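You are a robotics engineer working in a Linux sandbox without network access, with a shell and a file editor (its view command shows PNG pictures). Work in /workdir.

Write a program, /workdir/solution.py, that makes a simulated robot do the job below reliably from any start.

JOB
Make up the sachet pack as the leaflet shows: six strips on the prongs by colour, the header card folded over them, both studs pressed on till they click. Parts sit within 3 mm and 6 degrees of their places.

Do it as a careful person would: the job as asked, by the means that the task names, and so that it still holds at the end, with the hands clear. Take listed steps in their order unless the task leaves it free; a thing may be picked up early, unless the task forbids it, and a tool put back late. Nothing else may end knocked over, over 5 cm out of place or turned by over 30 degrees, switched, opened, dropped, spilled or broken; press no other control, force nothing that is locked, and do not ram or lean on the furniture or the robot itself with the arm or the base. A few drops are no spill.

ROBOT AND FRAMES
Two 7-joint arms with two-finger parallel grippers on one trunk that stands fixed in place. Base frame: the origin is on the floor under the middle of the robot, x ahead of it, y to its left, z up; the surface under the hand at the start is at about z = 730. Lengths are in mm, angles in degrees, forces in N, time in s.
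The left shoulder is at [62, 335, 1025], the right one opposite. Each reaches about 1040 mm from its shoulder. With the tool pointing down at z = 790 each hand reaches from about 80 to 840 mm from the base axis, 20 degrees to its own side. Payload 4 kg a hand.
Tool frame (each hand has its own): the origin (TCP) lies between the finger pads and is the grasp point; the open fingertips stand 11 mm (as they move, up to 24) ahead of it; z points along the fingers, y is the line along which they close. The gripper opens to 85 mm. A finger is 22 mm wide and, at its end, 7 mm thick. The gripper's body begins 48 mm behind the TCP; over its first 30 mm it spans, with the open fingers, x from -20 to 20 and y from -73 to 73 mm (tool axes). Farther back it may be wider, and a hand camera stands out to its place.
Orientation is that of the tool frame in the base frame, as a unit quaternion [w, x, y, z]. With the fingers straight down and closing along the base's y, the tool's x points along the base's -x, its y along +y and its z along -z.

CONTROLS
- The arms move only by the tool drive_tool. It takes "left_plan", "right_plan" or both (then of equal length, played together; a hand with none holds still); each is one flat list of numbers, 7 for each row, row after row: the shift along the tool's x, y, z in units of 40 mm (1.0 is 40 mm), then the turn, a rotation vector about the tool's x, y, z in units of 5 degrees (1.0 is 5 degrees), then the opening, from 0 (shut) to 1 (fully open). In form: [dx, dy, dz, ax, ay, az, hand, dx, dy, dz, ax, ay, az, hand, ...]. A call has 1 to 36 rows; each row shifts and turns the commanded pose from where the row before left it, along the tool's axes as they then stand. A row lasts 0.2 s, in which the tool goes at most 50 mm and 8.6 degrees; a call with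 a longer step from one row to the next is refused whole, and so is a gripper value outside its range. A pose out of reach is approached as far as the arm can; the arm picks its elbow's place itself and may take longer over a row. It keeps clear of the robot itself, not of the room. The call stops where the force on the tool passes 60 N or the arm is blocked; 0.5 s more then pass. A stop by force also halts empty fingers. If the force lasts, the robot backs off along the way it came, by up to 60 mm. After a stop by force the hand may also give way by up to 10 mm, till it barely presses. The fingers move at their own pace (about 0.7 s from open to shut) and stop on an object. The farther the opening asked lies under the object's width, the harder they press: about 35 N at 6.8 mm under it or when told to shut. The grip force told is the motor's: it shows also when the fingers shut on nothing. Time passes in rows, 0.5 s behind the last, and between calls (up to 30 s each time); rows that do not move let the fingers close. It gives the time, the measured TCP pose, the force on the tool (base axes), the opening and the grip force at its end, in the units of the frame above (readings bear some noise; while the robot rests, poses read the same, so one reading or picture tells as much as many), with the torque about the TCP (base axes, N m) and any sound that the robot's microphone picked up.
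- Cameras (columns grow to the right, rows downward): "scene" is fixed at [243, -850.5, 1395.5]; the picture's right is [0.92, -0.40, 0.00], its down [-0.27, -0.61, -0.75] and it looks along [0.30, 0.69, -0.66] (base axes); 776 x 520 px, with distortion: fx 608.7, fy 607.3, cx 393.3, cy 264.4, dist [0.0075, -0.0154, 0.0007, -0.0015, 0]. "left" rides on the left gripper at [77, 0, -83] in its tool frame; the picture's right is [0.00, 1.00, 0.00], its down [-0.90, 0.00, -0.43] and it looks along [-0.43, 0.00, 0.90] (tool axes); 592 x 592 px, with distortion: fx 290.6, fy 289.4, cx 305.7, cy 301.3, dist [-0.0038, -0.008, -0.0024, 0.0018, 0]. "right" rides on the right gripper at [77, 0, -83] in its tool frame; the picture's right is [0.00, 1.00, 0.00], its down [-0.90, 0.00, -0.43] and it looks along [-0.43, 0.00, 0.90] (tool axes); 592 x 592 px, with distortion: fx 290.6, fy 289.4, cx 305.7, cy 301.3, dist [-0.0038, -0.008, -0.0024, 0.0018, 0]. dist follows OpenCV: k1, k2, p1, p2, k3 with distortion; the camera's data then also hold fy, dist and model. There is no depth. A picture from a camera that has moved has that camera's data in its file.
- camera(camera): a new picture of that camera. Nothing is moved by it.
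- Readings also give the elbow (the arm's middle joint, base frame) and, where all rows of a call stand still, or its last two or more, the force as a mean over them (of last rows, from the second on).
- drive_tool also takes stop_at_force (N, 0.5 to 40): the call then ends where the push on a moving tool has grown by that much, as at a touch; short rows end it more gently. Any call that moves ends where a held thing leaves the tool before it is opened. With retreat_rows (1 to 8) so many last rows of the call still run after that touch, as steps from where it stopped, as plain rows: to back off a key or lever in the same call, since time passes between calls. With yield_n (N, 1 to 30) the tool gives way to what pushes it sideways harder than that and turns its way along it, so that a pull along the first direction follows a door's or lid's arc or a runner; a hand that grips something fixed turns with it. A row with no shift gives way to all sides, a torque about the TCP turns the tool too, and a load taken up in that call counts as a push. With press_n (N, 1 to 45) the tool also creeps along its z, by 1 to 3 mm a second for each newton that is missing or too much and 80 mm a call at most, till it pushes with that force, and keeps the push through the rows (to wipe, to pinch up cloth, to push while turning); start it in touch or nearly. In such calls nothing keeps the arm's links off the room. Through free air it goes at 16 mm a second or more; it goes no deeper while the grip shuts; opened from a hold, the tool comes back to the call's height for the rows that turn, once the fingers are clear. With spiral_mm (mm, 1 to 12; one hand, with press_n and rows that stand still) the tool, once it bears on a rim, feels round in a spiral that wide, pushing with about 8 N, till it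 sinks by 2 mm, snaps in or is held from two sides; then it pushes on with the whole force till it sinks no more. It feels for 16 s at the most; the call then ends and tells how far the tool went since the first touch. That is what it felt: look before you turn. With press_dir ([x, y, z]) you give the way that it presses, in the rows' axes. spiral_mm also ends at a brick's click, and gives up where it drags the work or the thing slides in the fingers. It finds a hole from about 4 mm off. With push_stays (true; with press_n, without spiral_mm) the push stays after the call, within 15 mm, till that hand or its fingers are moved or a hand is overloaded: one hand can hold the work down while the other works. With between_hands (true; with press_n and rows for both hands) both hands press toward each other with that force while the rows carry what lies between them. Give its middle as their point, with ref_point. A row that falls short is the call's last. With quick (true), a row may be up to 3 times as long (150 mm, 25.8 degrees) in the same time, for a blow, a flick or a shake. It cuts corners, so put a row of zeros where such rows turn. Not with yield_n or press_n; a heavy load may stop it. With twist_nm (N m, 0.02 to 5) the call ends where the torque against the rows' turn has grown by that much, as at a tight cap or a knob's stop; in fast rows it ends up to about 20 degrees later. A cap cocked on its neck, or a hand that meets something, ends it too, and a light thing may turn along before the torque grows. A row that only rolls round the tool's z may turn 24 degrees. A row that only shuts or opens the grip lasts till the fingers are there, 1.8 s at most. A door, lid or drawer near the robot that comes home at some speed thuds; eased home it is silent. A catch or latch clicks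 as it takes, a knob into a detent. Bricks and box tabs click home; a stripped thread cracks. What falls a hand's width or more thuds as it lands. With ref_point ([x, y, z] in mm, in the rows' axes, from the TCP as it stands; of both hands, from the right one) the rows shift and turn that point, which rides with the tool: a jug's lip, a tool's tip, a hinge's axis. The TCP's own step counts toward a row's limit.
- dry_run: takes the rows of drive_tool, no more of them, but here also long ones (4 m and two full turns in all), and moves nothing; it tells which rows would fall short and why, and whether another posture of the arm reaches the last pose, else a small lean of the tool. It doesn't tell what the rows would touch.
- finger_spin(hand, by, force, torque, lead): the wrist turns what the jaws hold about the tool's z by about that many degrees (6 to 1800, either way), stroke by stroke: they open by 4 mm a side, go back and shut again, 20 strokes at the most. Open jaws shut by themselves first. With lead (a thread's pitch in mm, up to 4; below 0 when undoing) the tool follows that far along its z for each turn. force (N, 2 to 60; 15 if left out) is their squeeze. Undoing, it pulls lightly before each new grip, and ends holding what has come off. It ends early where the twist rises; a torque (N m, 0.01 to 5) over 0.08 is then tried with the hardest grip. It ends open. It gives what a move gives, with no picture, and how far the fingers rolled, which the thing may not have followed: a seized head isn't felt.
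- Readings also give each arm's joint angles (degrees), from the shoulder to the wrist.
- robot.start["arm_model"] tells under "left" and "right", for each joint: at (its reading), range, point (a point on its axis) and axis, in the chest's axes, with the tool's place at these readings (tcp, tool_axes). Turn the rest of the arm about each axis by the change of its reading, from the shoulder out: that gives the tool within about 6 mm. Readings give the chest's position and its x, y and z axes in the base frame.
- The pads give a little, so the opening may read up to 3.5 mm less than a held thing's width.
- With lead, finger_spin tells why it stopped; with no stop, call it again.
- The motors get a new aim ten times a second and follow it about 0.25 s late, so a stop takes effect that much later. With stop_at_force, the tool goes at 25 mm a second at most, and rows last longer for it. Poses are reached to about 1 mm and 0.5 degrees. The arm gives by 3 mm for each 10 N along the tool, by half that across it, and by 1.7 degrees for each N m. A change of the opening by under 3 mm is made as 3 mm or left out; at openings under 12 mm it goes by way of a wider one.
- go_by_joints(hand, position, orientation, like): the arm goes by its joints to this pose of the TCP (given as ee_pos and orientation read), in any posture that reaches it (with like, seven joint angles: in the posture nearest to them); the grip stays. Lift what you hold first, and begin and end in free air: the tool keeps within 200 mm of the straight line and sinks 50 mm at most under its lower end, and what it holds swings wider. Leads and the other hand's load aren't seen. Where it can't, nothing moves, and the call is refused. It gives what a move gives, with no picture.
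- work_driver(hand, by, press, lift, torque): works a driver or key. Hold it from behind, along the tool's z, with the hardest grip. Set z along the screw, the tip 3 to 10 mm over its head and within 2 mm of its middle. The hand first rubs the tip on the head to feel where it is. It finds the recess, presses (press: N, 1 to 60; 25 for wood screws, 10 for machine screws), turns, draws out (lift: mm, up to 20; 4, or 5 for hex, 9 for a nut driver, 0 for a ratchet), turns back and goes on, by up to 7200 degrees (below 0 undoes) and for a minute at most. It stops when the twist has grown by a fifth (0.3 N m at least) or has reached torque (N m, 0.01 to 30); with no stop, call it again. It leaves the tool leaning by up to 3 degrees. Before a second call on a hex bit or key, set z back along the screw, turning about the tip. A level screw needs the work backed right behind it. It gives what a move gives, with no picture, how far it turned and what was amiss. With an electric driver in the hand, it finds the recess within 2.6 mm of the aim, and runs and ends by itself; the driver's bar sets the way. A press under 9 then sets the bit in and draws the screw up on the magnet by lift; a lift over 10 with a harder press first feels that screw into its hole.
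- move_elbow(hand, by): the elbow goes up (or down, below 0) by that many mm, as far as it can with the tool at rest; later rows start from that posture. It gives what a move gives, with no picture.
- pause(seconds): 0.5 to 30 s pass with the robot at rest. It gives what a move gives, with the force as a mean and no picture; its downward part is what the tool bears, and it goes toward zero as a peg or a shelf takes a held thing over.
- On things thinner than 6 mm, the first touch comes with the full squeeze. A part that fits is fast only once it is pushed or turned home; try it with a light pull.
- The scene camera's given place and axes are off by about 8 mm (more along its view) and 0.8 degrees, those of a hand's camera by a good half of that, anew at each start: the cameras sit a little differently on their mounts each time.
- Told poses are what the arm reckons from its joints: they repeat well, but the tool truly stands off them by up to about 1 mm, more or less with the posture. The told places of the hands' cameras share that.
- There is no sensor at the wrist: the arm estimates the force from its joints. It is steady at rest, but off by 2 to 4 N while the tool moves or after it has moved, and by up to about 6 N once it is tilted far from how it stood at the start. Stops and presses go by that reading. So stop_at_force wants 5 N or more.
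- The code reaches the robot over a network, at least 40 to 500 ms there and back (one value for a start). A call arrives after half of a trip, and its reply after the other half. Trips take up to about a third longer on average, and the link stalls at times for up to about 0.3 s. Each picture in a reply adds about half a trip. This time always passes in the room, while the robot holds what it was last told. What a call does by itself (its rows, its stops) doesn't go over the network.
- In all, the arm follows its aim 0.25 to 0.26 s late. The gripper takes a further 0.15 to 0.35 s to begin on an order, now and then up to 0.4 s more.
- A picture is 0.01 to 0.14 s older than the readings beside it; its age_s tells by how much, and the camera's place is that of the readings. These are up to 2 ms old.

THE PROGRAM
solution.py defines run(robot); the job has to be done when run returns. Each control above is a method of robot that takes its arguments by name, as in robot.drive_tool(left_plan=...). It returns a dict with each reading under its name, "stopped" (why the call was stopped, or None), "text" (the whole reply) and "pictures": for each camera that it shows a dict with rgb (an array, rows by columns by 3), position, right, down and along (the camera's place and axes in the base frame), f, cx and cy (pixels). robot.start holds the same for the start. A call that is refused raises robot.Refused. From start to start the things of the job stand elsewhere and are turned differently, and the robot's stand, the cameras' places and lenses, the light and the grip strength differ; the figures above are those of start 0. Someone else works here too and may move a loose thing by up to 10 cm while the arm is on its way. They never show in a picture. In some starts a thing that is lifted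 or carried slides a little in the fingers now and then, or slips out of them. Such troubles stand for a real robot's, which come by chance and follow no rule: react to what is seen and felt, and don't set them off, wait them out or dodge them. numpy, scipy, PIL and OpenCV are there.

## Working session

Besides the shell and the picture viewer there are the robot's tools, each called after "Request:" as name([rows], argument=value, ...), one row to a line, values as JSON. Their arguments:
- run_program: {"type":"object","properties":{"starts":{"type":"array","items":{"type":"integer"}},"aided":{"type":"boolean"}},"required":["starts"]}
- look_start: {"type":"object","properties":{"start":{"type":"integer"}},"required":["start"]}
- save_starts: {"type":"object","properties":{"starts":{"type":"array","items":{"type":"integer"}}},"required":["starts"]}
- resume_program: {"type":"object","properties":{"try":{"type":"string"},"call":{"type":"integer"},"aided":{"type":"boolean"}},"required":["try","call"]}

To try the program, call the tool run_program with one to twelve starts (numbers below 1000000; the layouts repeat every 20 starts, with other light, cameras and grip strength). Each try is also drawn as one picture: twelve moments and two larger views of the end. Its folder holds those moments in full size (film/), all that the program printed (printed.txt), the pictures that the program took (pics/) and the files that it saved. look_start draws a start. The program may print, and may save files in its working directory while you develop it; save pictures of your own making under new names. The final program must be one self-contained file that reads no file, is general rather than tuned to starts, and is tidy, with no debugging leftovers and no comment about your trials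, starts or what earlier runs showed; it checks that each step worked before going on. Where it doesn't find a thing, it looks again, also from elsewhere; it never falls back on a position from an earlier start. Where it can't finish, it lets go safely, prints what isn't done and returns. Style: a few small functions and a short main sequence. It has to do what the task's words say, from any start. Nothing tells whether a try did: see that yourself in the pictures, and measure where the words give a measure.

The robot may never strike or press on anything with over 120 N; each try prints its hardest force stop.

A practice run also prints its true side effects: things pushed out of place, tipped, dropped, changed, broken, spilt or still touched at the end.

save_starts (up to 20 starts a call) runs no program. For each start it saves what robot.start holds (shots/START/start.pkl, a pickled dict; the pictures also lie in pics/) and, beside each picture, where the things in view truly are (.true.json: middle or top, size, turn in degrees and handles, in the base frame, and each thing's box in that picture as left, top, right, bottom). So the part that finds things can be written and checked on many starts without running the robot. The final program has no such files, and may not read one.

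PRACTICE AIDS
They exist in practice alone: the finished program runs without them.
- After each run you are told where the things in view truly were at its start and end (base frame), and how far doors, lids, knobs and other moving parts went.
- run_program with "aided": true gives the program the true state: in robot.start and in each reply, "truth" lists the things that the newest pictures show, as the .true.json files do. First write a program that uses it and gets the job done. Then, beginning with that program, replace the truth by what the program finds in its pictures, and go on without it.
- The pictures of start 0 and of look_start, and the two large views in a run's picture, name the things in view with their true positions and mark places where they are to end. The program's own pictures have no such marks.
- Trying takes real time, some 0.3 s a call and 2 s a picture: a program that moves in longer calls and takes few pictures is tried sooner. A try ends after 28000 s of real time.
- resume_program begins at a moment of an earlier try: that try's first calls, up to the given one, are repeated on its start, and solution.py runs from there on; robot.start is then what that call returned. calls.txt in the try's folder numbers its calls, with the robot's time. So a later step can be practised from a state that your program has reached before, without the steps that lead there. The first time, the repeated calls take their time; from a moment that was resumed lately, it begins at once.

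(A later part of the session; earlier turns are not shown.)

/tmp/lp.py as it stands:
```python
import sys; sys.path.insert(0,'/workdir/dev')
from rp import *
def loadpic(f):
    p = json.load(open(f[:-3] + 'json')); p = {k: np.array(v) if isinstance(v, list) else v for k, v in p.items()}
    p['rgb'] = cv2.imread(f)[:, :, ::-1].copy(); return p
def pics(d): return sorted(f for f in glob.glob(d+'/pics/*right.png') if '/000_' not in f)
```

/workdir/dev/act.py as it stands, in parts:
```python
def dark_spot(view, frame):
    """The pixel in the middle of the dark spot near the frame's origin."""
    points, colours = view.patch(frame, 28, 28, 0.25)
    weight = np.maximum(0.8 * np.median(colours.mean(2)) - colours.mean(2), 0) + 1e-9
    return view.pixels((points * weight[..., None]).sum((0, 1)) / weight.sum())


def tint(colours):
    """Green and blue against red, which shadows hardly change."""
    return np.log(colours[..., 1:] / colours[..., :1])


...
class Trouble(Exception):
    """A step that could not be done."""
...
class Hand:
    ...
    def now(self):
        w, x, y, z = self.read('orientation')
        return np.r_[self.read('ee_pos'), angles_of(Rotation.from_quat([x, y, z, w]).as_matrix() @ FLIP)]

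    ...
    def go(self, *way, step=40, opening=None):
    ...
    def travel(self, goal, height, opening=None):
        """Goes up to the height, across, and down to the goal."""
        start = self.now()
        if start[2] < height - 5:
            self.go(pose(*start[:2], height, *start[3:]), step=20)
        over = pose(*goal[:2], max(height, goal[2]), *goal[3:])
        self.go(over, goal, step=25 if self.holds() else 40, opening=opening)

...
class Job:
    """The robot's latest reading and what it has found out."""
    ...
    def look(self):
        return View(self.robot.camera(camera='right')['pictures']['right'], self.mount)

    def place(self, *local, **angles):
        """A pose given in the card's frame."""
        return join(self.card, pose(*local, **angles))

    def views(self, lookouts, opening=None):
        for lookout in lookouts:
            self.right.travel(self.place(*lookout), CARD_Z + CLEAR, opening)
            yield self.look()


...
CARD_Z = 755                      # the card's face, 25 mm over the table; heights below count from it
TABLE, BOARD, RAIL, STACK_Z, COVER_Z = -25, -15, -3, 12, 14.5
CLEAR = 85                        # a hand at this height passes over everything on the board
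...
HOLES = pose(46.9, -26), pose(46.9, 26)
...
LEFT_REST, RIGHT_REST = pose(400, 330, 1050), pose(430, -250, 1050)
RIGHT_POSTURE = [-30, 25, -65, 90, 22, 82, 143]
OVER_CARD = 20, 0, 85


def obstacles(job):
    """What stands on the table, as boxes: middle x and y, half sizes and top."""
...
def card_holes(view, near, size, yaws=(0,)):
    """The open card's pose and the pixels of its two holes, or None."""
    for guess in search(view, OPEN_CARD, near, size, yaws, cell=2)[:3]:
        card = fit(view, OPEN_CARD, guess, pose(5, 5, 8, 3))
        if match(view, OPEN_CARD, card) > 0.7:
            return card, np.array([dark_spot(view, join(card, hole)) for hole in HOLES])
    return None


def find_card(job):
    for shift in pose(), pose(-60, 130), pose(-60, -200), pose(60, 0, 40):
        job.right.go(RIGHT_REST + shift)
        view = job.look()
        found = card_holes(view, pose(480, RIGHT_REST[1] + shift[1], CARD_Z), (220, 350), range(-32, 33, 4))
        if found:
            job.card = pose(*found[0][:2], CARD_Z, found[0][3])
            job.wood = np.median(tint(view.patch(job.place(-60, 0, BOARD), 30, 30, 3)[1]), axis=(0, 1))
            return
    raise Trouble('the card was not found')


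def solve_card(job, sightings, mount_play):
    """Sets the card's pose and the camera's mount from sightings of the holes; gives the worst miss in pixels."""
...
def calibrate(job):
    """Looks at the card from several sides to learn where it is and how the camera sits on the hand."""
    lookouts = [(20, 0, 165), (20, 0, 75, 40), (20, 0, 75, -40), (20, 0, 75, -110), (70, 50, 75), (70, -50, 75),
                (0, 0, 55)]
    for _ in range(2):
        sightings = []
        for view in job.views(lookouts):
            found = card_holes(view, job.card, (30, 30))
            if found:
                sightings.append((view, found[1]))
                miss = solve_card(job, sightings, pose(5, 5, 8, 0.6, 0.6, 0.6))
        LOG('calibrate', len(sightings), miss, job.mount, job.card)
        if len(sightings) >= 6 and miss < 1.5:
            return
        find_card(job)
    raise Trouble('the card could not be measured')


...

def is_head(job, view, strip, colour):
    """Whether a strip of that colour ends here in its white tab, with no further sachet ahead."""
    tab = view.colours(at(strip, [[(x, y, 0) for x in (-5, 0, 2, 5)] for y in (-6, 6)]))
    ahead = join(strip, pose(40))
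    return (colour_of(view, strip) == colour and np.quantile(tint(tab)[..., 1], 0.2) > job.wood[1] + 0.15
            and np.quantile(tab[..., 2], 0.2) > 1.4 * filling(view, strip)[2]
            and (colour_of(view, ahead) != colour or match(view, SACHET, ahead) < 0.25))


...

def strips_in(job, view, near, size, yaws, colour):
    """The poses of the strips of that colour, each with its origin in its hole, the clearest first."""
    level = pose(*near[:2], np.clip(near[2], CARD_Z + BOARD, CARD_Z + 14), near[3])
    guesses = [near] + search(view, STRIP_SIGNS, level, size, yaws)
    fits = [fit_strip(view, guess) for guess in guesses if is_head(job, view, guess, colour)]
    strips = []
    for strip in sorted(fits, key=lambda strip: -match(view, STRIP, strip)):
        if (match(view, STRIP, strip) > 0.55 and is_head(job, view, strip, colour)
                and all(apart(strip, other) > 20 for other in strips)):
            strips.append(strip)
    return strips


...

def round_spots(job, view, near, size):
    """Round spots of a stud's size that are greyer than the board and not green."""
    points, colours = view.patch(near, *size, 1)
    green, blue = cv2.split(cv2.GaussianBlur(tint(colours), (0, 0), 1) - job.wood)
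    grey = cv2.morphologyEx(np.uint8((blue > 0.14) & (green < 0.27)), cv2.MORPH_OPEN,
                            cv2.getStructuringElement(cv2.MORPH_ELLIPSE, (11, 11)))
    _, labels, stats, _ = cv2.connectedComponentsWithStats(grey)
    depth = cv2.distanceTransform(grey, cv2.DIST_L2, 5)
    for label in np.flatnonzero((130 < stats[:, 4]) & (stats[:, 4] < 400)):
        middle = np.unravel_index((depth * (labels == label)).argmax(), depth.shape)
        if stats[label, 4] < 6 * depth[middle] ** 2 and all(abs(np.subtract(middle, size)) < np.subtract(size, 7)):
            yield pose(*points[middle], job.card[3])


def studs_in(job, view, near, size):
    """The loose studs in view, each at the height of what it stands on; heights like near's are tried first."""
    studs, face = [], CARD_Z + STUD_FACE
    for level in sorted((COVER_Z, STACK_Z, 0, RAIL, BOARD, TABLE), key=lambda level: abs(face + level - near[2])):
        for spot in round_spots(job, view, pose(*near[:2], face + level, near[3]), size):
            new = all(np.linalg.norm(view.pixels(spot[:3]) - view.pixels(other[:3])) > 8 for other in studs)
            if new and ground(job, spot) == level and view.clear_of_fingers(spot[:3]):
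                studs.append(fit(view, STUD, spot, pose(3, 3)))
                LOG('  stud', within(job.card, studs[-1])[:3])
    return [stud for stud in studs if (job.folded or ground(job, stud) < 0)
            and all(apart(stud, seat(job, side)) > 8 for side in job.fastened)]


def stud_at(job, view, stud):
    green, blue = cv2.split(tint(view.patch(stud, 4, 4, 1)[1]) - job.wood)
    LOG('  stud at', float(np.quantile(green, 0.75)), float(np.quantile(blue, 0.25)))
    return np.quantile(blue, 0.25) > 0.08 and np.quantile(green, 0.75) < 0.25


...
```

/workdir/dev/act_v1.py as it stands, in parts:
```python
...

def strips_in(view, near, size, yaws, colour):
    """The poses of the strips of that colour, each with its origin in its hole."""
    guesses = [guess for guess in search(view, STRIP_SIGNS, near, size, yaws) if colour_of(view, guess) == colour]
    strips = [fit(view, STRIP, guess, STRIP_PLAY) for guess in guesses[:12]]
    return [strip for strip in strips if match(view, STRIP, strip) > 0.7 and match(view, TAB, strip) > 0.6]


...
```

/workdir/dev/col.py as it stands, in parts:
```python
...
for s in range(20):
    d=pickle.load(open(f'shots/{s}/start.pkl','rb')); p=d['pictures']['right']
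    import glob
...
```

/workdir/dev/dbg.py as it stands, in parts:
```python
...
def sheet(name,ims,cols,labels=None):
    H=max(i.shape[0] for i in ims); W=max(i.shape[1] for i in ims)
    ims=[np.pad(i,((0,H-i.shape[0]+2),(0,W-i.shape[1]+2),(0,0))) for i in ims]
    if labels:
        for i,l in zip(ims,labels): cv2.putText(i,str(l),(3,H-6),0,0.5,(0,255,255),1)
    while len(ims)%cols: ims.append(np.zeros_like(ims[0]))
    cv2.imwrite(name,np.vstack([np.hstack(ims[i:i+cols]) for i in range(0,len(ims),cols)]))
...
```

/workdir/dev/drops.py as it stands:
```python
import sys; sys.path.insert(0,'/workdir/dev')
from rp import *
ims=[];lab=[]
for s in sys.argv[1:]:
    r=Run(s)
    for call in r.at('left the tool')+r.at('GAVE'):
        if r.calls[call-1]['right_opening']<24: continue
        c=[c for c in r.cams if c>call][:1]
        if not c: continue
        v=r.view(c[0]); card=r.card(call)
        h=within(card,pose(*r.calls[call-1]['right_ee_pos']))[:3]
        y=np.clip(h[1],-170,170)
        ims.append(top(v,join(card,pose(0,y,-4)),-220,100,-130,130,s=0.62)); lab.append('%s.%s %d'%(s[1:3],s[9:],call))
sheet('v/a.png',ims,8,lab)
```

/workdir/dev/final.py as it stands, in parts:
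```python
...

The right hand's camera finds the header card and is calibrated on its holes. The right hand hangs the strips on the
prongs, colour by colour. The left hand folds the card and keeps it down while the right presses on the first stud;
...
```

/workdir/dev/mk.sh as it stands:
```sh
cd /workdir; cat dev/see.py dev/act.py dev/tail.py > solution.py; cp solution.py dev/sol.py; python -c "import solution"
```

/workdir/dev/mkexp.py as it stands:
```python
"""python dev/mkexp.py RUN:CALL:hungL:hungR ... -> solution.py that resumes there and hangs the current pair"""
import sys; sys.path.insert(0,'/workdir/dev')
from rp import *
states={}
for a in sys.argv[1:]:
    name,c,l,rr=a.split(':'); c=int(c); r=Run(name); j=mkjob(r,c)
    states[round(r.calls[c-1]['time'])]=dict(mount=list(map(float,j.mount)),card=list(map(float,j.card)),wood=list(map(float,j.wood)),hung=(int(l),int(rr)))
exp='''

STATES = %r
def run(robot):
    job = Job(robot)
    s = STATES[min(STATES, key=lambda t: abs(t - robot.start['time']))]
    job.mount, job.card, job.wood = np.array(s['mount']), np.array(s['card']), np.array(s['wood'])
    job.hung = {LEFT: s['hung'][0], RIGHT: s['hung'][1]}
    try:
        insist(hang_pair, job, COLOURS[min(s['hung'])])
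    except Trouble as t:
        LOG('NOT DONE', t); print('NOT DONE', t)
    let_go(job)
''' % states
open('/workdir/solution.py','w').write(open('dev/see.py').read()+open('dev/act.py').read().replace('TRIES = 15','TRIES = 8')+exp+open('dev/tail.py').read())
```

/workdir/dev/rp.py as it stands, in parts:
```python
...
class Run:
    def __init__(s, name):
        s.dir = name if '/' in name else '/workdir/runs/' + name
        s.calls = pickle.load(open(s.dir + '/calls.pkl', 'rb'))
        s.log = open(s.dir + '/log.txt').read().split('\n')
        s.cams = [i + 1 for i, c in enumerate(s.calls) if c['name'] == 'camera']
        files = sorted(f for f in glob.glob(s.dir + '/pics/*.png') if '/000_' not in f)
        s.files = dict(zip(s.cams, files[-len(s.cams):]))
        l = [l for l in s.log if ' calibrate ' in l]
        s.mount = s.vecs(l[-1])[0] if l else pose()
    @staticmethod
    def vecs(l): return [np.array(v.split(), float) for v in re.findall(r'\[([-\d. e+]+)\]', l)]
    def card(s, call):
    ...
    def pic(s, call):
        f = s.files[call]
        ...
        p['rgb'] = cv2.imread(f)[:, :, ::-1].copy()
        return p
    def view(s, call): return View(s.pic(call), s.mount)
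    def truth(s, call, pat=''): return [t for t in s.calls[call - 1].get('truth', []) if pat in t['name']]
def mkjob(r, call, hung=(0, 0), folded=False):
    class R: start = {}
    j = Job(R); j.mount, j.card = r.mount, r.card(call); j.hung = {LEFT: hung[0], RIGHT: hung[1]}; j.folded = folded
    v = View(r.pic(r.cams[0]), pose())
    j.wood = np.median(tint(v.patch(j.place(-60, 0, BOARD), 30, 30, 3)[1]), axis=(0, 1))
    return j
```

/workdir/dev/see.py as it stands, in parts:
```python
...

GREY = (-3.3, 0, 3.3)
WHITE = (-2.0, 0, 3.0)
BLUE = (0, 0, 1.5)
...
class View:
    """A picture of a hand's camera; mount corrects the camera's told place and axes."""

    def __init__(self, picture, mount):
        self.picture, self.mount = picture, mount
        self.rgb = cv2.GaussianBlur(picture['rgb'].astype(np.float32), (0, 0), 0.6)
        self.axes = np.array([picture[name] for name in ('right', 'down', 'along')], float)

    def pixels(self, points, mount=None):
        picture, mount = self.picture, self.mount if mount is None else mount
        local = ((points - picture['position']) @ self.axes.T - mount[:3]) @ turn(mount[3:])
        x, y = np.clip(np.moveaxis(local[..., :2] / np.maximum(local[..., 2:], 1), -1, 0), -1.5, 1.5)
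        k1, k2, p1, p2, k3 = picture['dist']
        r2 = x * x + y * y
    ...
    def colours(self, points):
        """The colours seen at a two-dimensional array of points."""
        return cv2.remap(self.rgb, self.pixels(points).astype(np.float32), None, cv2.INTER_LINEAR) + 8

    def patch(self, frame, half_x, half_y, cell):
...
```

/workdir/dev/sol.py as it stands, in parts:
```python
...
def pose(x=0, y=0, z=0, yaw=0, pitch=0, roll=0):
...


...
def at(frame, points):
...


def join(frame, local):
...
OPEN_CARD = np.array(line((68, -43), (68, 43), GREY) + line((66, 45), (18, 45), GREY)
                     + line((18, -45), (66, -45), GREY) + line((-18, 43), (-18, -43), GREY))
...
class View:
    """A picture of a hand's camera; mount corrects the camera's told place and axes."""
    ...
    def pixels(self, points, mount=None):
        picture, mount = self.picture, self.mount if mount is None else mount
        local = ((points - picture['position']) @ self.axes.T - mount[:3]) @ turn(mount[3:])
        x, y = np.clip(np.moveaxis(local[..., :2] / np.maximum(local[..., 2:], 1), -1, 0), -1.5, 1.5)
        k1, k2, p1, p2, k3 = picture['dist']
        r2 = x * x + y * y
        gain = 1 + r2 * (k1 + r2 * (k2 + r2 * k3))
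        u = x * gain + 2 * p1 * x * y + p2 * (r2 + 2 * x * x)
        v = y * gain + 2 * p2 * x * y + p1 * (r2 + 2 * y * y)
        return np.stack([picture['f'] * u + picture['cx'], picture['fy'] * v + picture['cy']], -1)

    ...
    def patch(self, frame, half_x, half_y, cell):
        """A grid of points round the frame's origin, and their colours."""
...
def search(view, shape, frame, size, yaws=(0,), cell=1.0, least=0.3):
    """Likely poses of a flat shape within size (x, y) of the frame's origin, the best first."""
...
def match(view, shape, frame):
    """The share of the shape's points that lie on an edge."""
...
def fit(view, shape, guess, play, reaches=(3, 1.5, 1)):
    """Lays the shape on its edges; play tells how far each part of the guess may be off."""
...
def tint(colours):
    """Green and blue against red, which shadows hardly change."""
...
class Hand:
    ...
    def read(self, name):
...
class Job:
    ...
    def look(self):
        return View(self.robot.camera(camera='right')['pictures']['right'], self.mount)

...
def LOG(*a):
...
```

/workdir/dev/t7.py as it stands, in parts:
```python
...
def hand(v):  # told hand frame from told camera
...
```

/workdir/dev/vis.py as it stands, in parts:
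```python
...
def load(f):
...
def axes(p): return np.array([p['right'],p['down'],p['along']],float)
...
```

Request:
save_starts(starts=[540,541,542,543,544,545,546,547,548,549,550,551,552,553,554,555,556,557,558,559])

```text
shots/540: start.pkl, pics/000_scene.true.json, pics/000_right.true.json, pics/000_left.true.json
shots/541: start.pkl, pics/000_scene.true.json, pics/000_right.true.json, pics/000_left.true.json
shots/542: start.pkl, pics/000_scene.true.json, pics/000_right.true.json, pics/000_left.true.json
shots/543: start.pkl, pics/000_scene.true.json, pics/000_right.true.json, pics/000_left.true.json
shots/544: start.pkl, pics/000_scene.true.json, pics/000_right.true.json, pics/000_left.true.json
shots/545: start.pkl, pics/000_scene.true.json, pics/000_right.true.json, pics/000_left.true.json
shots/546: start.pkl, pics/000_scene.true.json, pics/000_right.true.json, pics/000_left.true.json
shots/547: start.pkl, pics/000_scene.true.json, pics/000_right.true.json, pics/000_left.true.json
shots/548: start.pkl, pics/000_scene.true.json, pics/000_right.true.json, pics/000_left.true.json
shots/549: start.pkl, pics/000_scene.true.json, pics/000_right.true.json, pics/000_left.true.json
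shots/550: start.pkl, pics/000_scene.true.json, pics/000_right.true.json, pics/000_left.true.json
shots/551: start.pkl, pics/000_scene.true.json, pics/000_right.true.json, pics/000_left.true.json
shots/552: start.pkl, pics/000_scene.true.json, pics/000_right.true.json, pics/000_left.true.json
shots/553: start.pkl, pics/000_scene.true.json, pics/000_right.true.json, pics/000_left.true.json
shots/554: start.pkl, pics/000_scene.true.json, pics/000_right.true.json, pics/000_left.true.json
shots/555: start.pkl, pics/000_scene.true.json, pics/000_right.true.json, pics/000_left.true.json
shots/556: start.pkl, pics/000_scene.true.json, pics/000_right.true.json, pics/000_left.true.json
shots/557: start.pkl, pics/000_scene.true.json, pics/000_right.true.json, pics/000_left.true.json
shots/558: start.pkl, pics/000_scene.true.json, pics/000_right.true.json, pics/000_left.true.json
shots/559: start.pkl, pics/000_scene.true.json, pics/000_right.true.json, pics/000_left.true.json
```

```bash
cd /workdir && cat > dev/survey.py <<'E'
import sys; sys.path.insert(0,'/tmp')
from lp import *
def cardtruth(d):
    for cam in 'right','left','scene':
        t=json.load(open(f'{d}/pics/000_{cam}.true.json'))
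        t=t if isinstance(t,list) else t.get('things',t)
        for x in t:
            if x['name']=='header card': return x
rows=[]
for d in sorted(glob.glob('shots/*'),key=lambda s:int(s[6:])):
    st=pickle.load(open(d+'/start.pkl','rb')); p=st['pictures']['right']; v=View(p,pose())
    t=cardtruth(d); m=t['middle']; card=pose(m[0],m[1],755)
    best=None
    for rise in 0,14,-14:
        for g in search(v,OPEN_CARD,card+pose(z=rise),(30,30),(0,),cell=2)[:2]:
            c=fit(v,OPEN_CARD,g,pose(5,5,8,3),(5,3,1.5)); mm=match(v,OPEN_CARD,c)
            if best is None or mm>best[0]: best=mm,c
    if best is None: print(d,'none'); continue
    mm,c=best
    wood=np.median(v.patch(join(c,pose(-60,0,-15)),30,30,3)[1],axis=(0,1))
    grey=np.median(v.patch(join(c,pose(25,0,0)),15,15,1)[1],axis=(0,1))
    raw=p['rgb'].astype(np.float32); g=raw.mean(2)
    u,w=v.pixels(at(c,(-60,75,-15))).astype(int)
    hp=(g-cv2.GaussianBlur(g,(0,0),1.5))[max(w-25,0):w+25,max(u-8,0):u+8]; noise=1.48*np.median(abs(hp))/wood.mean()*100
    g1=cv2.GaussianBlur(g,(0,0),0.7); g2=cv2.GaussianBlur(g,(0,0),2.0)
    gr=lambda a: np.hypot(*np.gradient(a))
    a,b=gr(g1),gr(g2); k=b>np.quantile(b,0.98); sharp=np.quantile(a[k],0.9)/np.quantile(b[k],0.9)
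    rows.append([int(d[6:]),mm,c[2]-755,c[0]-m[0],c[1]-m[1],wood.mean(),*tint(wood),grey.mean(),*tint(grey),tint(grey)[1]-tint(wood)[1],noise,sharp,p['position'][2],t.get('turn',0),m[2]])
rows=np.array(rows); np.save('dev/survey.npy',rows)
names='match dz dx dy wood wg wb grey gg gb contrast noise sharp camz turn z'.split()
for i,n in enumerate(names,1):
    o=np.argsort(rows[:,i]); print(f'{n:9s}',np.round(np.quantile(rows[:,i],[0,.05,.5,.95,1]),2),'low',rows[o[:4],0].astype(int),'high',rows[o[-4:][::-1],0].astype(int))
E
python dev/survey.py
```

```text
Traceback (most recent call last):
  File "/workdir/dev/survey.py", line 12, in <module>
    t=cardtruth(d); m=t['middle']; card=pose(m[0],m[1],755)
                      ~^^^^^^^^^^
KeyError: 'middle'
```

```bash
cd /workdir && python -c "
import json
t=json.load(open('shots/400/pics/000_right.true.json'));print([x for x in t if x['name']=='header card'])"
```

```text
Traceback (most recent call last):
  File "<string>", line 3, in <module>
    t=json.load(open('shots/400/pics/000_right.true.json'));print([x for x in t if x['name']=='header card'])
                                                                                   ~^^^^^^^^
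TypeError: string indices must be integers, not 'str'
```

```bash
cd /workdir && python -c "
import json
t=json.load(open('shots/400/pics/000_right.true.json'));print(t.keys());print([x for x in t['things'] if x['name']=='header card'])"
```

```text
dict_keys(['time_s', 'things'])
[{'name': 'header card', 'centre': [526.0, -280.0, 764.0], 'size': [90.0, 36.0, 26.0], 'yaw': -90.0, 'tilt': 0, 'foot_top_z': [751.0, 777.0], 'box': [289, 267, 352, 291]}]
```

```bash
cd /workdir && sed -i "s/t\['middle'\]/t['centre']/; s/t.get('turn',0)/t['yaw']/" dev/survey.py && python dev/survey.py
```

```text
Traceback (most recent call last):
  File "/workdir/dev/survey.py", line 12, in <module>
    t=cardtruth(d); m=t['centre']; card=pose(m[0],m[1],755)
                      ~^^^^^^^^^^
TypeError: 'NoneType' object is not subscriptable
```

```bash
cd /workdir && python - <<'E'
s=open('dev/survey.py').read()
s=s.replace("    t=cardtruth(d);","    t=next(filter(None,(cardtruth(e) for e in glob.glob('shots/*') if int(e[6:])%20==int(d[6:])%20)));")
open('dev/survey.py','w').write(s)
E
python dev/survey.py
```

```text
match     [0.22 0.73 0.97 1.   1.  ] low [509 536 495  19] high [547 548 550 552]
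dz        [-7.51 -2.09  5.75 14.4  16.55] low [498 439 496 542] high [434 424 553 512]
dx        [-12.65  -8.14  -2.18   5.21   7.36] low [477 443 512 407] high [455 422 466 413]
dy        [-9.35 -7.23 -2.18  3.71  7.45] low [459 451 530 408] high [545 497 513 465]
wood      [ 93.17 118.76 148.59 185.51 208.21] low [430 445 503 402] high [511 453 465 515]
wg        [-0.33 -0.17 -0.12 -0.07 -0.03] low [509 438 470  19] high [531 464 479 442]
wb        [-0.71 -0.48 -0.38 -0.27 -0.21] low [509  19 481 546] high [442 464 531  13]
grey      [ 89.18 128.64 168.11 217.5  258.34] low [445 404 464 476] high [511 461   8 432]
gg        [-0.21 -0.06 -0.02  0.03  0.08] low [509   5 438 444] high [464 531 479 442]
gb        [-0.38 -0.16 -0.07  0.04  0.07] low [509   5  19 444] high [464 442 439 531]
contrast  [0.25 0.27 0.31 0.36 0.37] low [  5 491 404 445] high [420 422 512 472]
noise     [nan nan nan nan nan] low [515 528   3 455] high [430 512 402 439]
sharp     [1.52 1.65 1.86 2.08 2.18] low [500  12 415 515] high [527 526   6 506]
camz      [1076.4  1085.02 1133.6  1178.01 1185.1 ] low [441 516 526 544] high [464 456 501 418]
turn      [-90. -90. -90. -90. -90.] low [0 1 2 3] high [559 558 557 556]
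z         [764. 764. 764. 764. 764.] low [0 1 2 3] high [559 558 557 556]
numpy/_core/fromnumeric.py:3860: RuntimeWarning: Mean of empty slice.
  return _methods._mean(a, axis=axis, dtype=dtype,
numpy/_core/_methods.py:144: RuntimeWarning: invalid value encountered in divide
  ret = ret.dtype.type(ret / rcount)
```

```bash
cd /workdir && cat > /tmp/a.py <<'E'
import sys; sys.path.insert(0,'/tmp')
from lp import *
r=np.load('dev/survey.npy')
o=np.argsort(r[:,1]); print([(int(r[i,0]),round(r[i,1],2)) for i in o[:14]])
k=~np.isnan(r[:,12]); o=np.argsort(-r[k,12]); print([(int(r[k][i,0]),round(float(r[k][i,12]),2)) for i in o[:6]], np.nanmedian(r[:,12]))
S=[509,536,495,19,511,461,430,445,464,500,515,404]
sheet('v/a.png',[cv2.resize(cv2.imread(f'shots/{s}/pics/000_right.png')[60:440,50:550],None,fx=0.8,fy=0.8,interpolation=cv2.INTER_AREA) for s in S],4,S)
E
python /tmp/a.py
```

```text
[(509, np.float64(0.22)), (536, np.float64(0.49)), (495, np.float64(0.6)), (19, np.float64(0.65)), (15, np.float64(0.67)), (447, np.float64(0.69)), (406, np.float64(0.71)), (481, np.float64(0.72)), (515, np.float64(0.72)), (403, np.float64(0.73)), (514, np.float64(0.74)), (543, np.float64(0.74)), (470, np.float64(0.74)), (16, np.float64(0.75))]
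[(439, 1.77), (483, 1.57), (489, 1.57), (19, 1.54), (422, 1.48), (445, 1.48)] 0.8050375580787659
```

View /workdir/v/a.png

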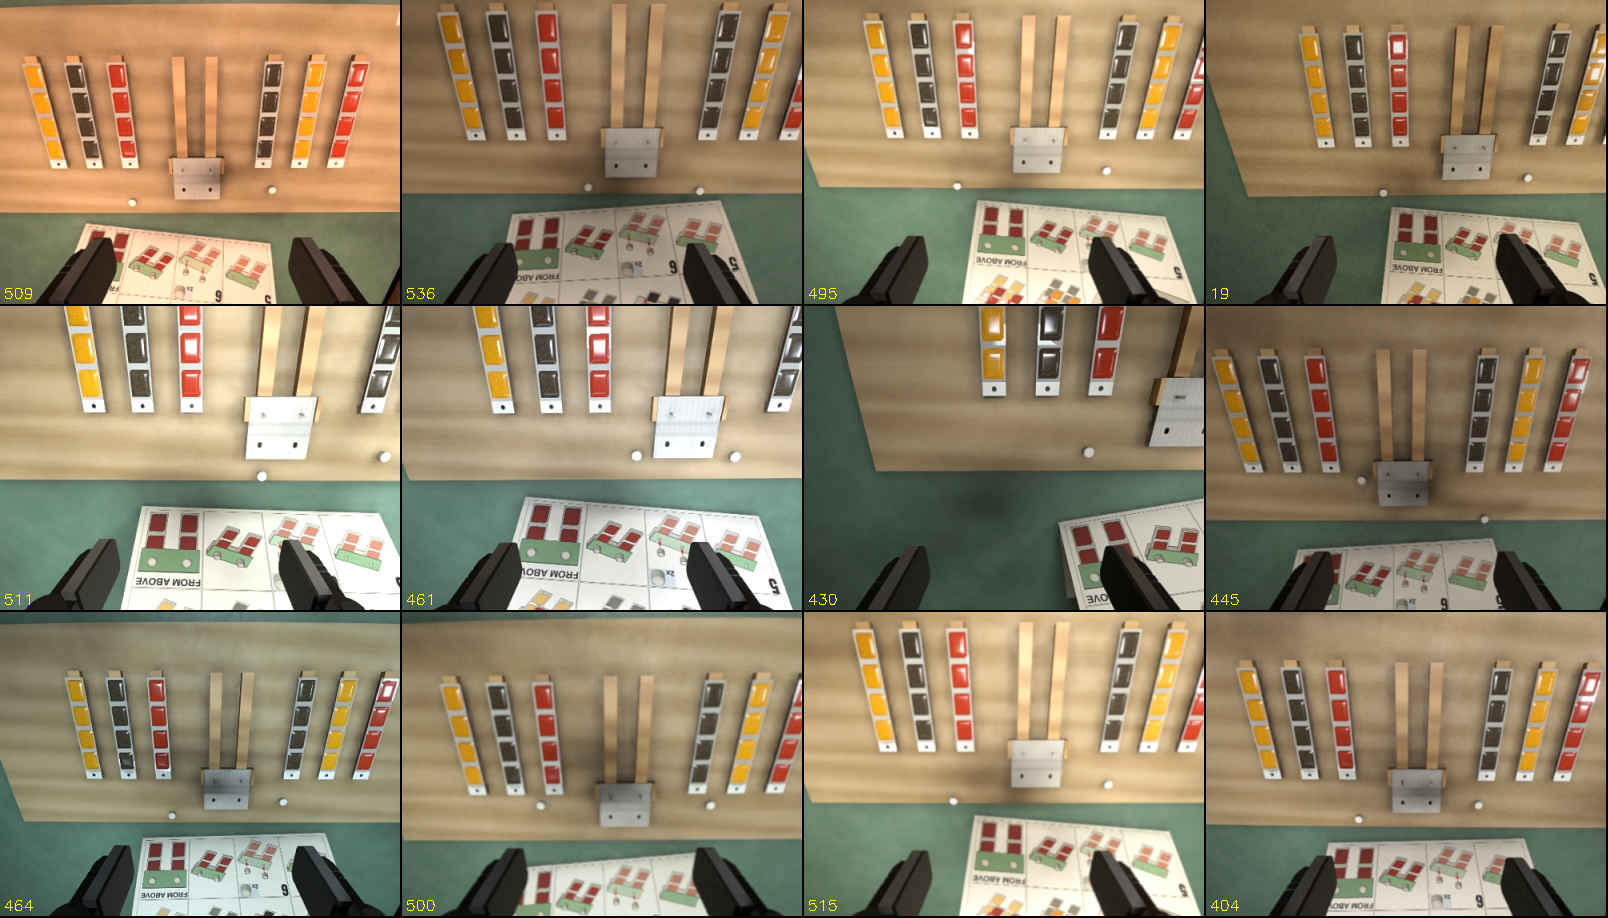

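```bash
cd /workdir && grep -n "wood\|tint(" dev/act.py dev/see.py dev/rp.py dev/mkexp.py dev/drops.py | cut -c1-170; cat > /tmp/a.py <<'E'
import sys; sys.path.insert(0,'/tmp')
from lp import *
from multiprocessing import Pool
WOOD=np.array([1.17,1.03,0.8])
surv={int(r[0]):r for r in np.load('dev/survey.npy')}
def cardtruth(d):
    for cam in 'right','left','scene':
        for x in json.load(open(f'{d}/pics/000_{cam}.true.json'))['things']:
            if x['name']=='header card': return x
T={l:next(filter(None,(cardtruth(e) for e in glob.glob('shots/*') if int(e[6:])%20==l)))['centre'] for l in range(20)}
def one(s):
    p=pickle.load(open(f'shots/{s}/start.pkl','rb'))['pictures']['right']; v=View(p,pose())
    near=pose(480,-250,755)
    w=np.median(v.patch(near+pose(-60),30,70,4)[1],axis=(0,1))
    terr=tint(w)-surv[s][6:8]
    g=WOOD/w*w.mean(); v.rgb=((v.rgb+8)*g-8).astype(np.float32)
    t=f=0
    for rise in 0,14,-14:
        for gu in search(v,OPEN_CARD,near+pose(z=rise),(220,350),range(-32,33,4),cell=2)[:3]:
            c=fit(v,OPEN_CARD,gu,pose(5,5,8,3),(5,3,1.5)); m=match(v,OPEN_CARD,c)
            if np.hypot(c[0]-T[s%20][0],c[1]-T[s%20][1])<20: t=max(t,m)
            else: f=max(f,m)
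    return s,t,f,*terr
with Pool(2) as P: r=np.array(P.map(one,sorted(surv)))
print('true',[(int(a),round(float(b),2),round(float(c),2)) for a,b,c,*_ in r[np.argsort(r[:,1])[:10]]])
print('false',[(int(a),round(float(b),2),round(float(c),2)) for a,b,c,*_ in r[np.argsort(-r[:,2])[:8]]])
print(np.quantile(r[:,3:],[0,.05,.5,.95,1],axis=0))
E
time OMP_NUM_THREADS=1 python /tmp/a.py
```

```text
dev/act.py:10:def tint(colours):
dev/act.py:139:        self.mount, self.card, self.wood = pose(), None, None
dev/act.py:211:            job.wood = np.median(tint(view.patch(job.place(-60, 0, BOARD), 30, 30, 3)[1]), axis=(0, 1))
dev/act.py:279:    return (colour_of(view, strip) == colour and np.quantile(tint(tab)[..., 1], 0.2) > job.wood[1] + 0.15
dev/act.py:653:    green, blue = cv2.split(cv2.GaussianBlur(tint(colours), (0, 0), 1) - job.wood)
dev/act.py:678:    green, blue = cv2.split(tint(view.patch(stud, 4, 4, 1)[1]) - job.wood)
dev/rp.py:34:    j.wood = np.median(tint(v.patch(j.place(-60, 0, BOARD), 30, 30, 3)[1]), axis=(0, 1))
dev/mkexp.py:7:    states[round(r.calls[c-1]['time'])]=dict(mount=list(map(float,j.mount)),card=list(map(float,j.card)),wood=list(map(float,j.wood)),hung=(int(l),int(rr))
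dev/mkexp.py:14:    job.mount, job.card, job.wood = np.array(s['mount']), np.array(s['card']), np.array(s['wood'])
true [(492, 0.55, 0.45), (512, 0.55, 0.51), (402, 0.58, 0.34), (430, 0.73, 0.41), (447, 0.74, 0.56), (416, 0.8, 0.57), (467, 0.81, 0.61), (406, 0.82, 0.43), (487, 0.85, 0.6), (431, 0.85, 0.59)]
false [(467, 0.81, 0.61), (6, 0.96, 0.6), (456, 1.0, 0.6), (487, 0.85, 0.6), (471, 0.95, 0.59), (439, 1.0, 0.59), (431, 0.85, 0.59), (470, 0.98, 0.59)]
[[-0.15 -0.17]
 [-0.03 -0.04]
 [-0.02 -0.03]
 [ 0.    0.01]
 [ 0.17  0.45]]
real	0m39.737s
user	1m14.444s
sys	0m1.989s
```

```bash
cd /workdir && cp dev/see.py dev/see_v7.py && python - <<'E'
def edit(p, pairs):
    s=open(p).read()
    for a,b in pairs:
        assert s.count(a)==1,(s.count(a),a); s=s.replace(a,b)
    open(p,'w').write(s)
edit('dev/see.py',[
('''    """A picture of a hand's camera; mount corrects the camera's told place and axes."""

    def __init__(self, picture, mount):
        self.picture, self.mount = picture, mount
''','''    """A picture of a hand's camera; mount corrects the camera's told place and axes, balance its colour cast."""

    def __init__(self, picture, mount, balance):
        self.picture, self.mount, self.balance = picture, mount, balance
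'''),
('''        return cv2.remap(self.rgb, self.pixels(points).astype(np.float32), None, cv2.INTER_LINEAR) + 8
''','''        return (cv2.remap(self.rgb, self.pixels(points).astype(np.float32), None, cv2.INTER_LINEAR) + 8) * self.balance
'''),
('''GREY = (-3.3, 0, 3.3)
''','''WOOD = np.float32([1.17, 1.03, 0.8])
GREY = (-3.3, 0, 3.3)
''')])
edit('dev/act.py',[
('''    """Green and blue against red, which shadows hardly change."""
    return np.log(colours[..., 1:] / colours[..., :1])
''','''    """How much greener and bluer than the board's wood the colours are, which shadows hardly change."""
    colours = np.log(colours / WOOD)
    return colours[..., 1:] - colours[..., :1]
'''),
("self.mount, self.card, self.wood = pose(), None, None","self.mount, self.balance, self.card = pose(), 1, None"),
("['pictures']['right'], self.mount)","['pictures']['right'], self.mount, self.balance)"),
('''    for guess in search(view, OPEN_CARD, near, size, yaws, cell=2)[:3]:
        card = fit(view, OPEN_CARD, guess, pose(5, 5, 8, 3))
        if match(view, OPEN_CARD, card) > 0.7:
            return card, np.array([dark_spot(view, join(card, hole)) for hole in HOLES])
    return None


def find_card(job):
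    for shift in pose(), pose(-60, 130), pose(-60, -200), pose(60, 0, 40):
        job.right.go(RIGHT_REST + shift)
        view = job.look()
        found = card_holes(view, pose(480, RIGHT_REST[1] + shift[1], CARD_Z), (220, 350), range(-32, 33, 4))
        if found:
            job.card = pose(*found[0][:2], CARD_Z, found[0][3])
            job.wood = np.median(tint(view.patch(job.place(-60, 0, BOARD), 30, 30, 3)[1]), axis=(0, 1))
            return
    raise Trouble('the card was not found')
''','''    cards = [fit(view, OPEN_CARD, guess, pose(5, 5, 8, 3), (5, 3, 1.5, 1)) for nearer in (0, 14, -14)
             for guess in search(view, OPEN_CARD, near + pose(z=nearer), size, yaws, cell=2)[:3]]
    card = max(cards, key=lambda card: match(view, OPEN_CARD, card), default=near)
    if match(view, OPEN_CARD, card) < 0.65:
        return None
    return card, np.array([dark_spot(view, join(card, hole)) for hole in HOLES])


def balance_colours(job, view, board):
    """Takes the colour cast out, so that the board round that place shows as plain wood."""
    wood = np.median(view.patch(board, 30, 30, 3)[1], axis=(0, 1))
    job.balance = view.balance = view.balance * WOOD * wood.mean() / wood


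def find_card(job):
    """Looks down from one place after another till it has seen the card and measured it."""
    for shift in pose(), pose(0, 0, -70), pose(-60, 130), pose(-60, -200), pose(60, 0, 40):
        job.right.travel(RIGHT_REST + shift, CARD_Z + CLEAR)
        view, below = job.look(), pose(*job.right.now()[:2], CARD_Z)
        balance_colours(job, view, below + pose(-30))
        found = card_holes(view, below + pose(50), (220, 350), range(-32, 33, 4))
        if found:
            job.card = pose(*found[0][:2], CARD_Z, found[0][3])
            balance_colours(job, view, job.place(-60, 0, BOARD))
            if calibrate(job):
                return
    raise Trouble('the card was not found')
'''),
('''    """Looks at the card from several sides to learn where it is and how the camera sits on the hand."""
    lookouts = [(20, 0, 165), (20, 0, 75, 40), (20, 0, 75, -40), (20, 0, 75, -110), (70, 50, 75), (70, -50, 75),
                (0, 0, 55)]
    for _ in range(2):
        sightings = []
        for view in job.views(lookouts):
            found = card_holes(view, job.card, (30, 30))
            if found:
                sightings.append((view, found[1]))
                miss = solve_card(job, sightings, pose(5, 5, 8, 0.6, 0.6, 0.6))
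        LOG('calibrate', len(sightings), miss, job.mount, job.card)
        if len(sightings) >= 6 and miss < 1.5:
            return
        find_card(job)
    raise Trouble('the card could not be measured')
''','''    """Looks at the card from several sides to learn where it is and how the camera sits. Tells whether it has."""
    sightings = []
    for view in job.views(CARD_LOOKOUTS):
        found = card_holes(view, job.card, (30, 30))
        if found:
            sightings.append((view, found[1]))
            miss = solve_card(job, sightings, pose(5, 5, 8, 0.6, 0.6, 0.6))
        if not sightings:
            return False
    LOG('calibrate', len(sightings), miss, job.mount, job.card, 'balance', *map(float, job.balance))
    return len(sightings) >= 6 and miss < 1.5
'''),
('''OVER_CARD = 20, 0, 85
''','''OVER_CARD = 20, 0, 85
CARD_LOOKOUTS = ((20, 0, 165), (20, 0, 75, 40), (20, 0, 75, -40), (20, 0, 75, -110), (70, 50, 75), (70, -50, 75),
                 (0, 0, 55))
'''),
("def is_head(job, view, strip, colour):","def is_head(view, strip, colour):"),
("0.2) > job.wood[1] + 0.15","0.2) > 0.15"),
("(0, 0), 1) - job.wood)","(0, 0), 1))"),
("4, 4, 1)[1]) - job.wood)","4, 4, 1)[1]))"),
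("    find_card(job)\n    calibrate(job)\n","    find_card(job)\n"),
("def strips_in(job, view,","def strips_in(view,"),
("def stud_at(job, view, stud)","def stud_at(view, stud)"),
("def round_spots(job, view, near, size)","def round_spots(view, near, size)"),
("yield pose(*points[middle], job.card[3])","yield pose(*points[middle], near[3])"),
("round_spots(job, view, pose","round_spots(view, pose"),
])
s=open('dev/act.py').read()
s=s.replace('is_head(job, view','is_head(view').replace('strips_in(job, view','strips_in(view').replace('stud_at(job, ','stud_at(')
open('dev/act.py','w').write(s)
edit('dev/rp.py',[
("        s.mount = s.vecs(l[-1])[0] if l else pose()\n","        s.mount = s.vecs(l[-1])[0] if l else pose()\n        s.balance = np.float32(l[-1].split('balance')[1].split()) if l and 'balance' in l[-1] else 1\n"),
("View(s.pic(call), s.mount)","View(s.pic(call), s.mount, s.balance)"),
("""    v = View(r.pic(r.cams[0]), pose())
    j.wood = np.median(tint(v.patch(j.place(-60, 0, BOARD), 30, 30, 3)[1]), axis=(0, 1))
""","""    j.balance = r.balance
    if r.balance is 1:
        balance_colours(j, View(r.pic(r.cams[0]), pose(), 1), j.place(-60, 0, BOARD)); r.balance = j.balance
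""".replace("r.balance is 1","np.ndim(r.balance) == 0"))])
E
python dev/final.py; sh dev/mk.sh; grep -n "studs_in(job" dev/act.py
cat > /tmp/a.py <<'E'
import sys; sys.path.insert(0,'/tmp')
from lp import *
from multiprocessing import Pool
class R: start={}
def one(d):
    fs=pics(d); j=Job(R)
    v=View(loadpic(fs[0]),pose(),1); below=pose(430,-250,755)
    balance_colours(j,v,below+pose(-30)); b0=j.balance
    f=card_holes(v,below+pose(50),(220,350),range(-32,33,4))
    if not f: return d,'NOT FOUND'
    j.card=pose(*f[0][:2],755,f[0][3]); ms=[match(v,OPEN_CARD,f[0])]
    balance_colours(j,v,j.place(-60,0,BOARD))
    S=[]
    for fn in fs[1:8] if '315' not in d else fs[2:9]:
        v=View(loadpic(fn),j.mount,j.balance); f=card_holes(v,j.card,(30,30))
        if f: S.append((v,f[1])); miss=solve_card(j,S,pose(5,5,8,.6,.6,.6)); ms.append(match(v,OPEN_CARD,f[0]))
    return d[10:],len(S),round(float(miss),2),round(float(ms[0]),2),round(float(min(ms[1:])),2),round(float(j.mount[2])),round(float(abs(b0-j.balance).max()),2),str(j.balance.dtype)[-2:]
with Pool(2) as P: print(*P.map(one,sorted(glob.glob('runs/04[01]_*')+glob.glob('runs/028_*'))),sep='\n')
E
OMP_NUM_THREADS=1 python /tmp/a.py
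```

```text
1063 lines; longest 119
673:def studs_in(job, view, near, size):
696:        for stud in studs_in(job, view, job.place(-57, 0, STUD_SEAT), (192, 430)):
736:    found = studs_in(job, view, stud, (35, 35))
('tart201', 7, 0.43, 1.0, 0.95, -11, 0.01, '32')
('tart202', 7, 0.67, 0.98, 0.89, 3, 0.0, '32')
('tart203', 7, 0.48, 0.97, 0.86, 13, 0.0, '32')
('tart204', 7, 0.57, 0.91, 0.92, 1, 0.02, '32')
('tart205', 7, 0.44, 0.99, 1.0, 1, 0.02, '32')
('tart206', 7, 0.31, 1.0, 0.85, -3, 0.0, '32')
('tart207', 7, 0.51, 1.0, 0.91, 5, 0.0, '32')
('tart208', 7, 0.28, 0.96, 0.85, 0, 0.0, '32')
('tart209', 7, 0.47, 0.99, 0.85, -4, 0.0, '32')
('tart212', 7, 0.36, 0.95, 0.85, 8, 0.03, '32')
('tart220', 7, 0.44, 1.0, 1.0, 2, 0.02, '32')
('tart230', 7, 0.29, 0.95, 0.85, -1, 0.0, '32')
('tart250', 7, 0.28, 0.85, 0.98, -4, 0.01, '32')
('tart253', 7, 0.3, 0.99, 0.85, -4, 0.01, '32')
('tart256', 7, 0.33, 0.99, 0.99, 1, 0.0, '32')
('tart259', 7, 0.48, 1.0, 0.99, 2, 0.02, '32')
('tart310', 7, 0.42, 1.0, 0.88, 1, 0.0, '32')
('tart311', 7, 0.61, 0.85, 0.84, 8, 0.01, '32')
('tart312', 7, 0.48, 1.0, 0.99, 4, 0.02, '32')
('tart313', 7, 0.54, 0.86, 0.97, 1, 0.02, '32')
('tart314', 7, 0.3, 1.0, 0.85, 19, 0.0, '32')
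('tart315', 7, 0.37, 0.98, 0.98, 9, 0.01, '32')
('tart316', 7, 0.34, 1.0, 0.95, -10, 0.01, '32')
('tart317', 7, 0.5, 1.0, 0.83, 11, 0.0, '32')
('tart318', 7, 0.34, 0.98, 0.85, 13, 0.0, '32')
('tart319', 7, 0.56, 0.97, 0.87, 3, 0.03, '32')
('tart321', 7, 0.38, 1.0, 0.85, 2, 0.0, '32')
('tart322', 7, 0.36, 0.96, 0.85, 8, 0.0, '32')
```

```bash
cd /workdir && python - <<'E'
p='dev/act.py'; s=open(p).read()
a="""        job.right.travel(RIGHT_REST + shift, CARD_Z + CLEAR)
"""
assert s.count(a)==1
s=s.replace(a,a+"        job.mount = pose()\n")
open(p,'w').write(s)
E
sh dev/mk.sh; cp dev/act.py dev/act_v8.py; cp dev/see.py dev/see_v8.py
```

```text
(no output)
```

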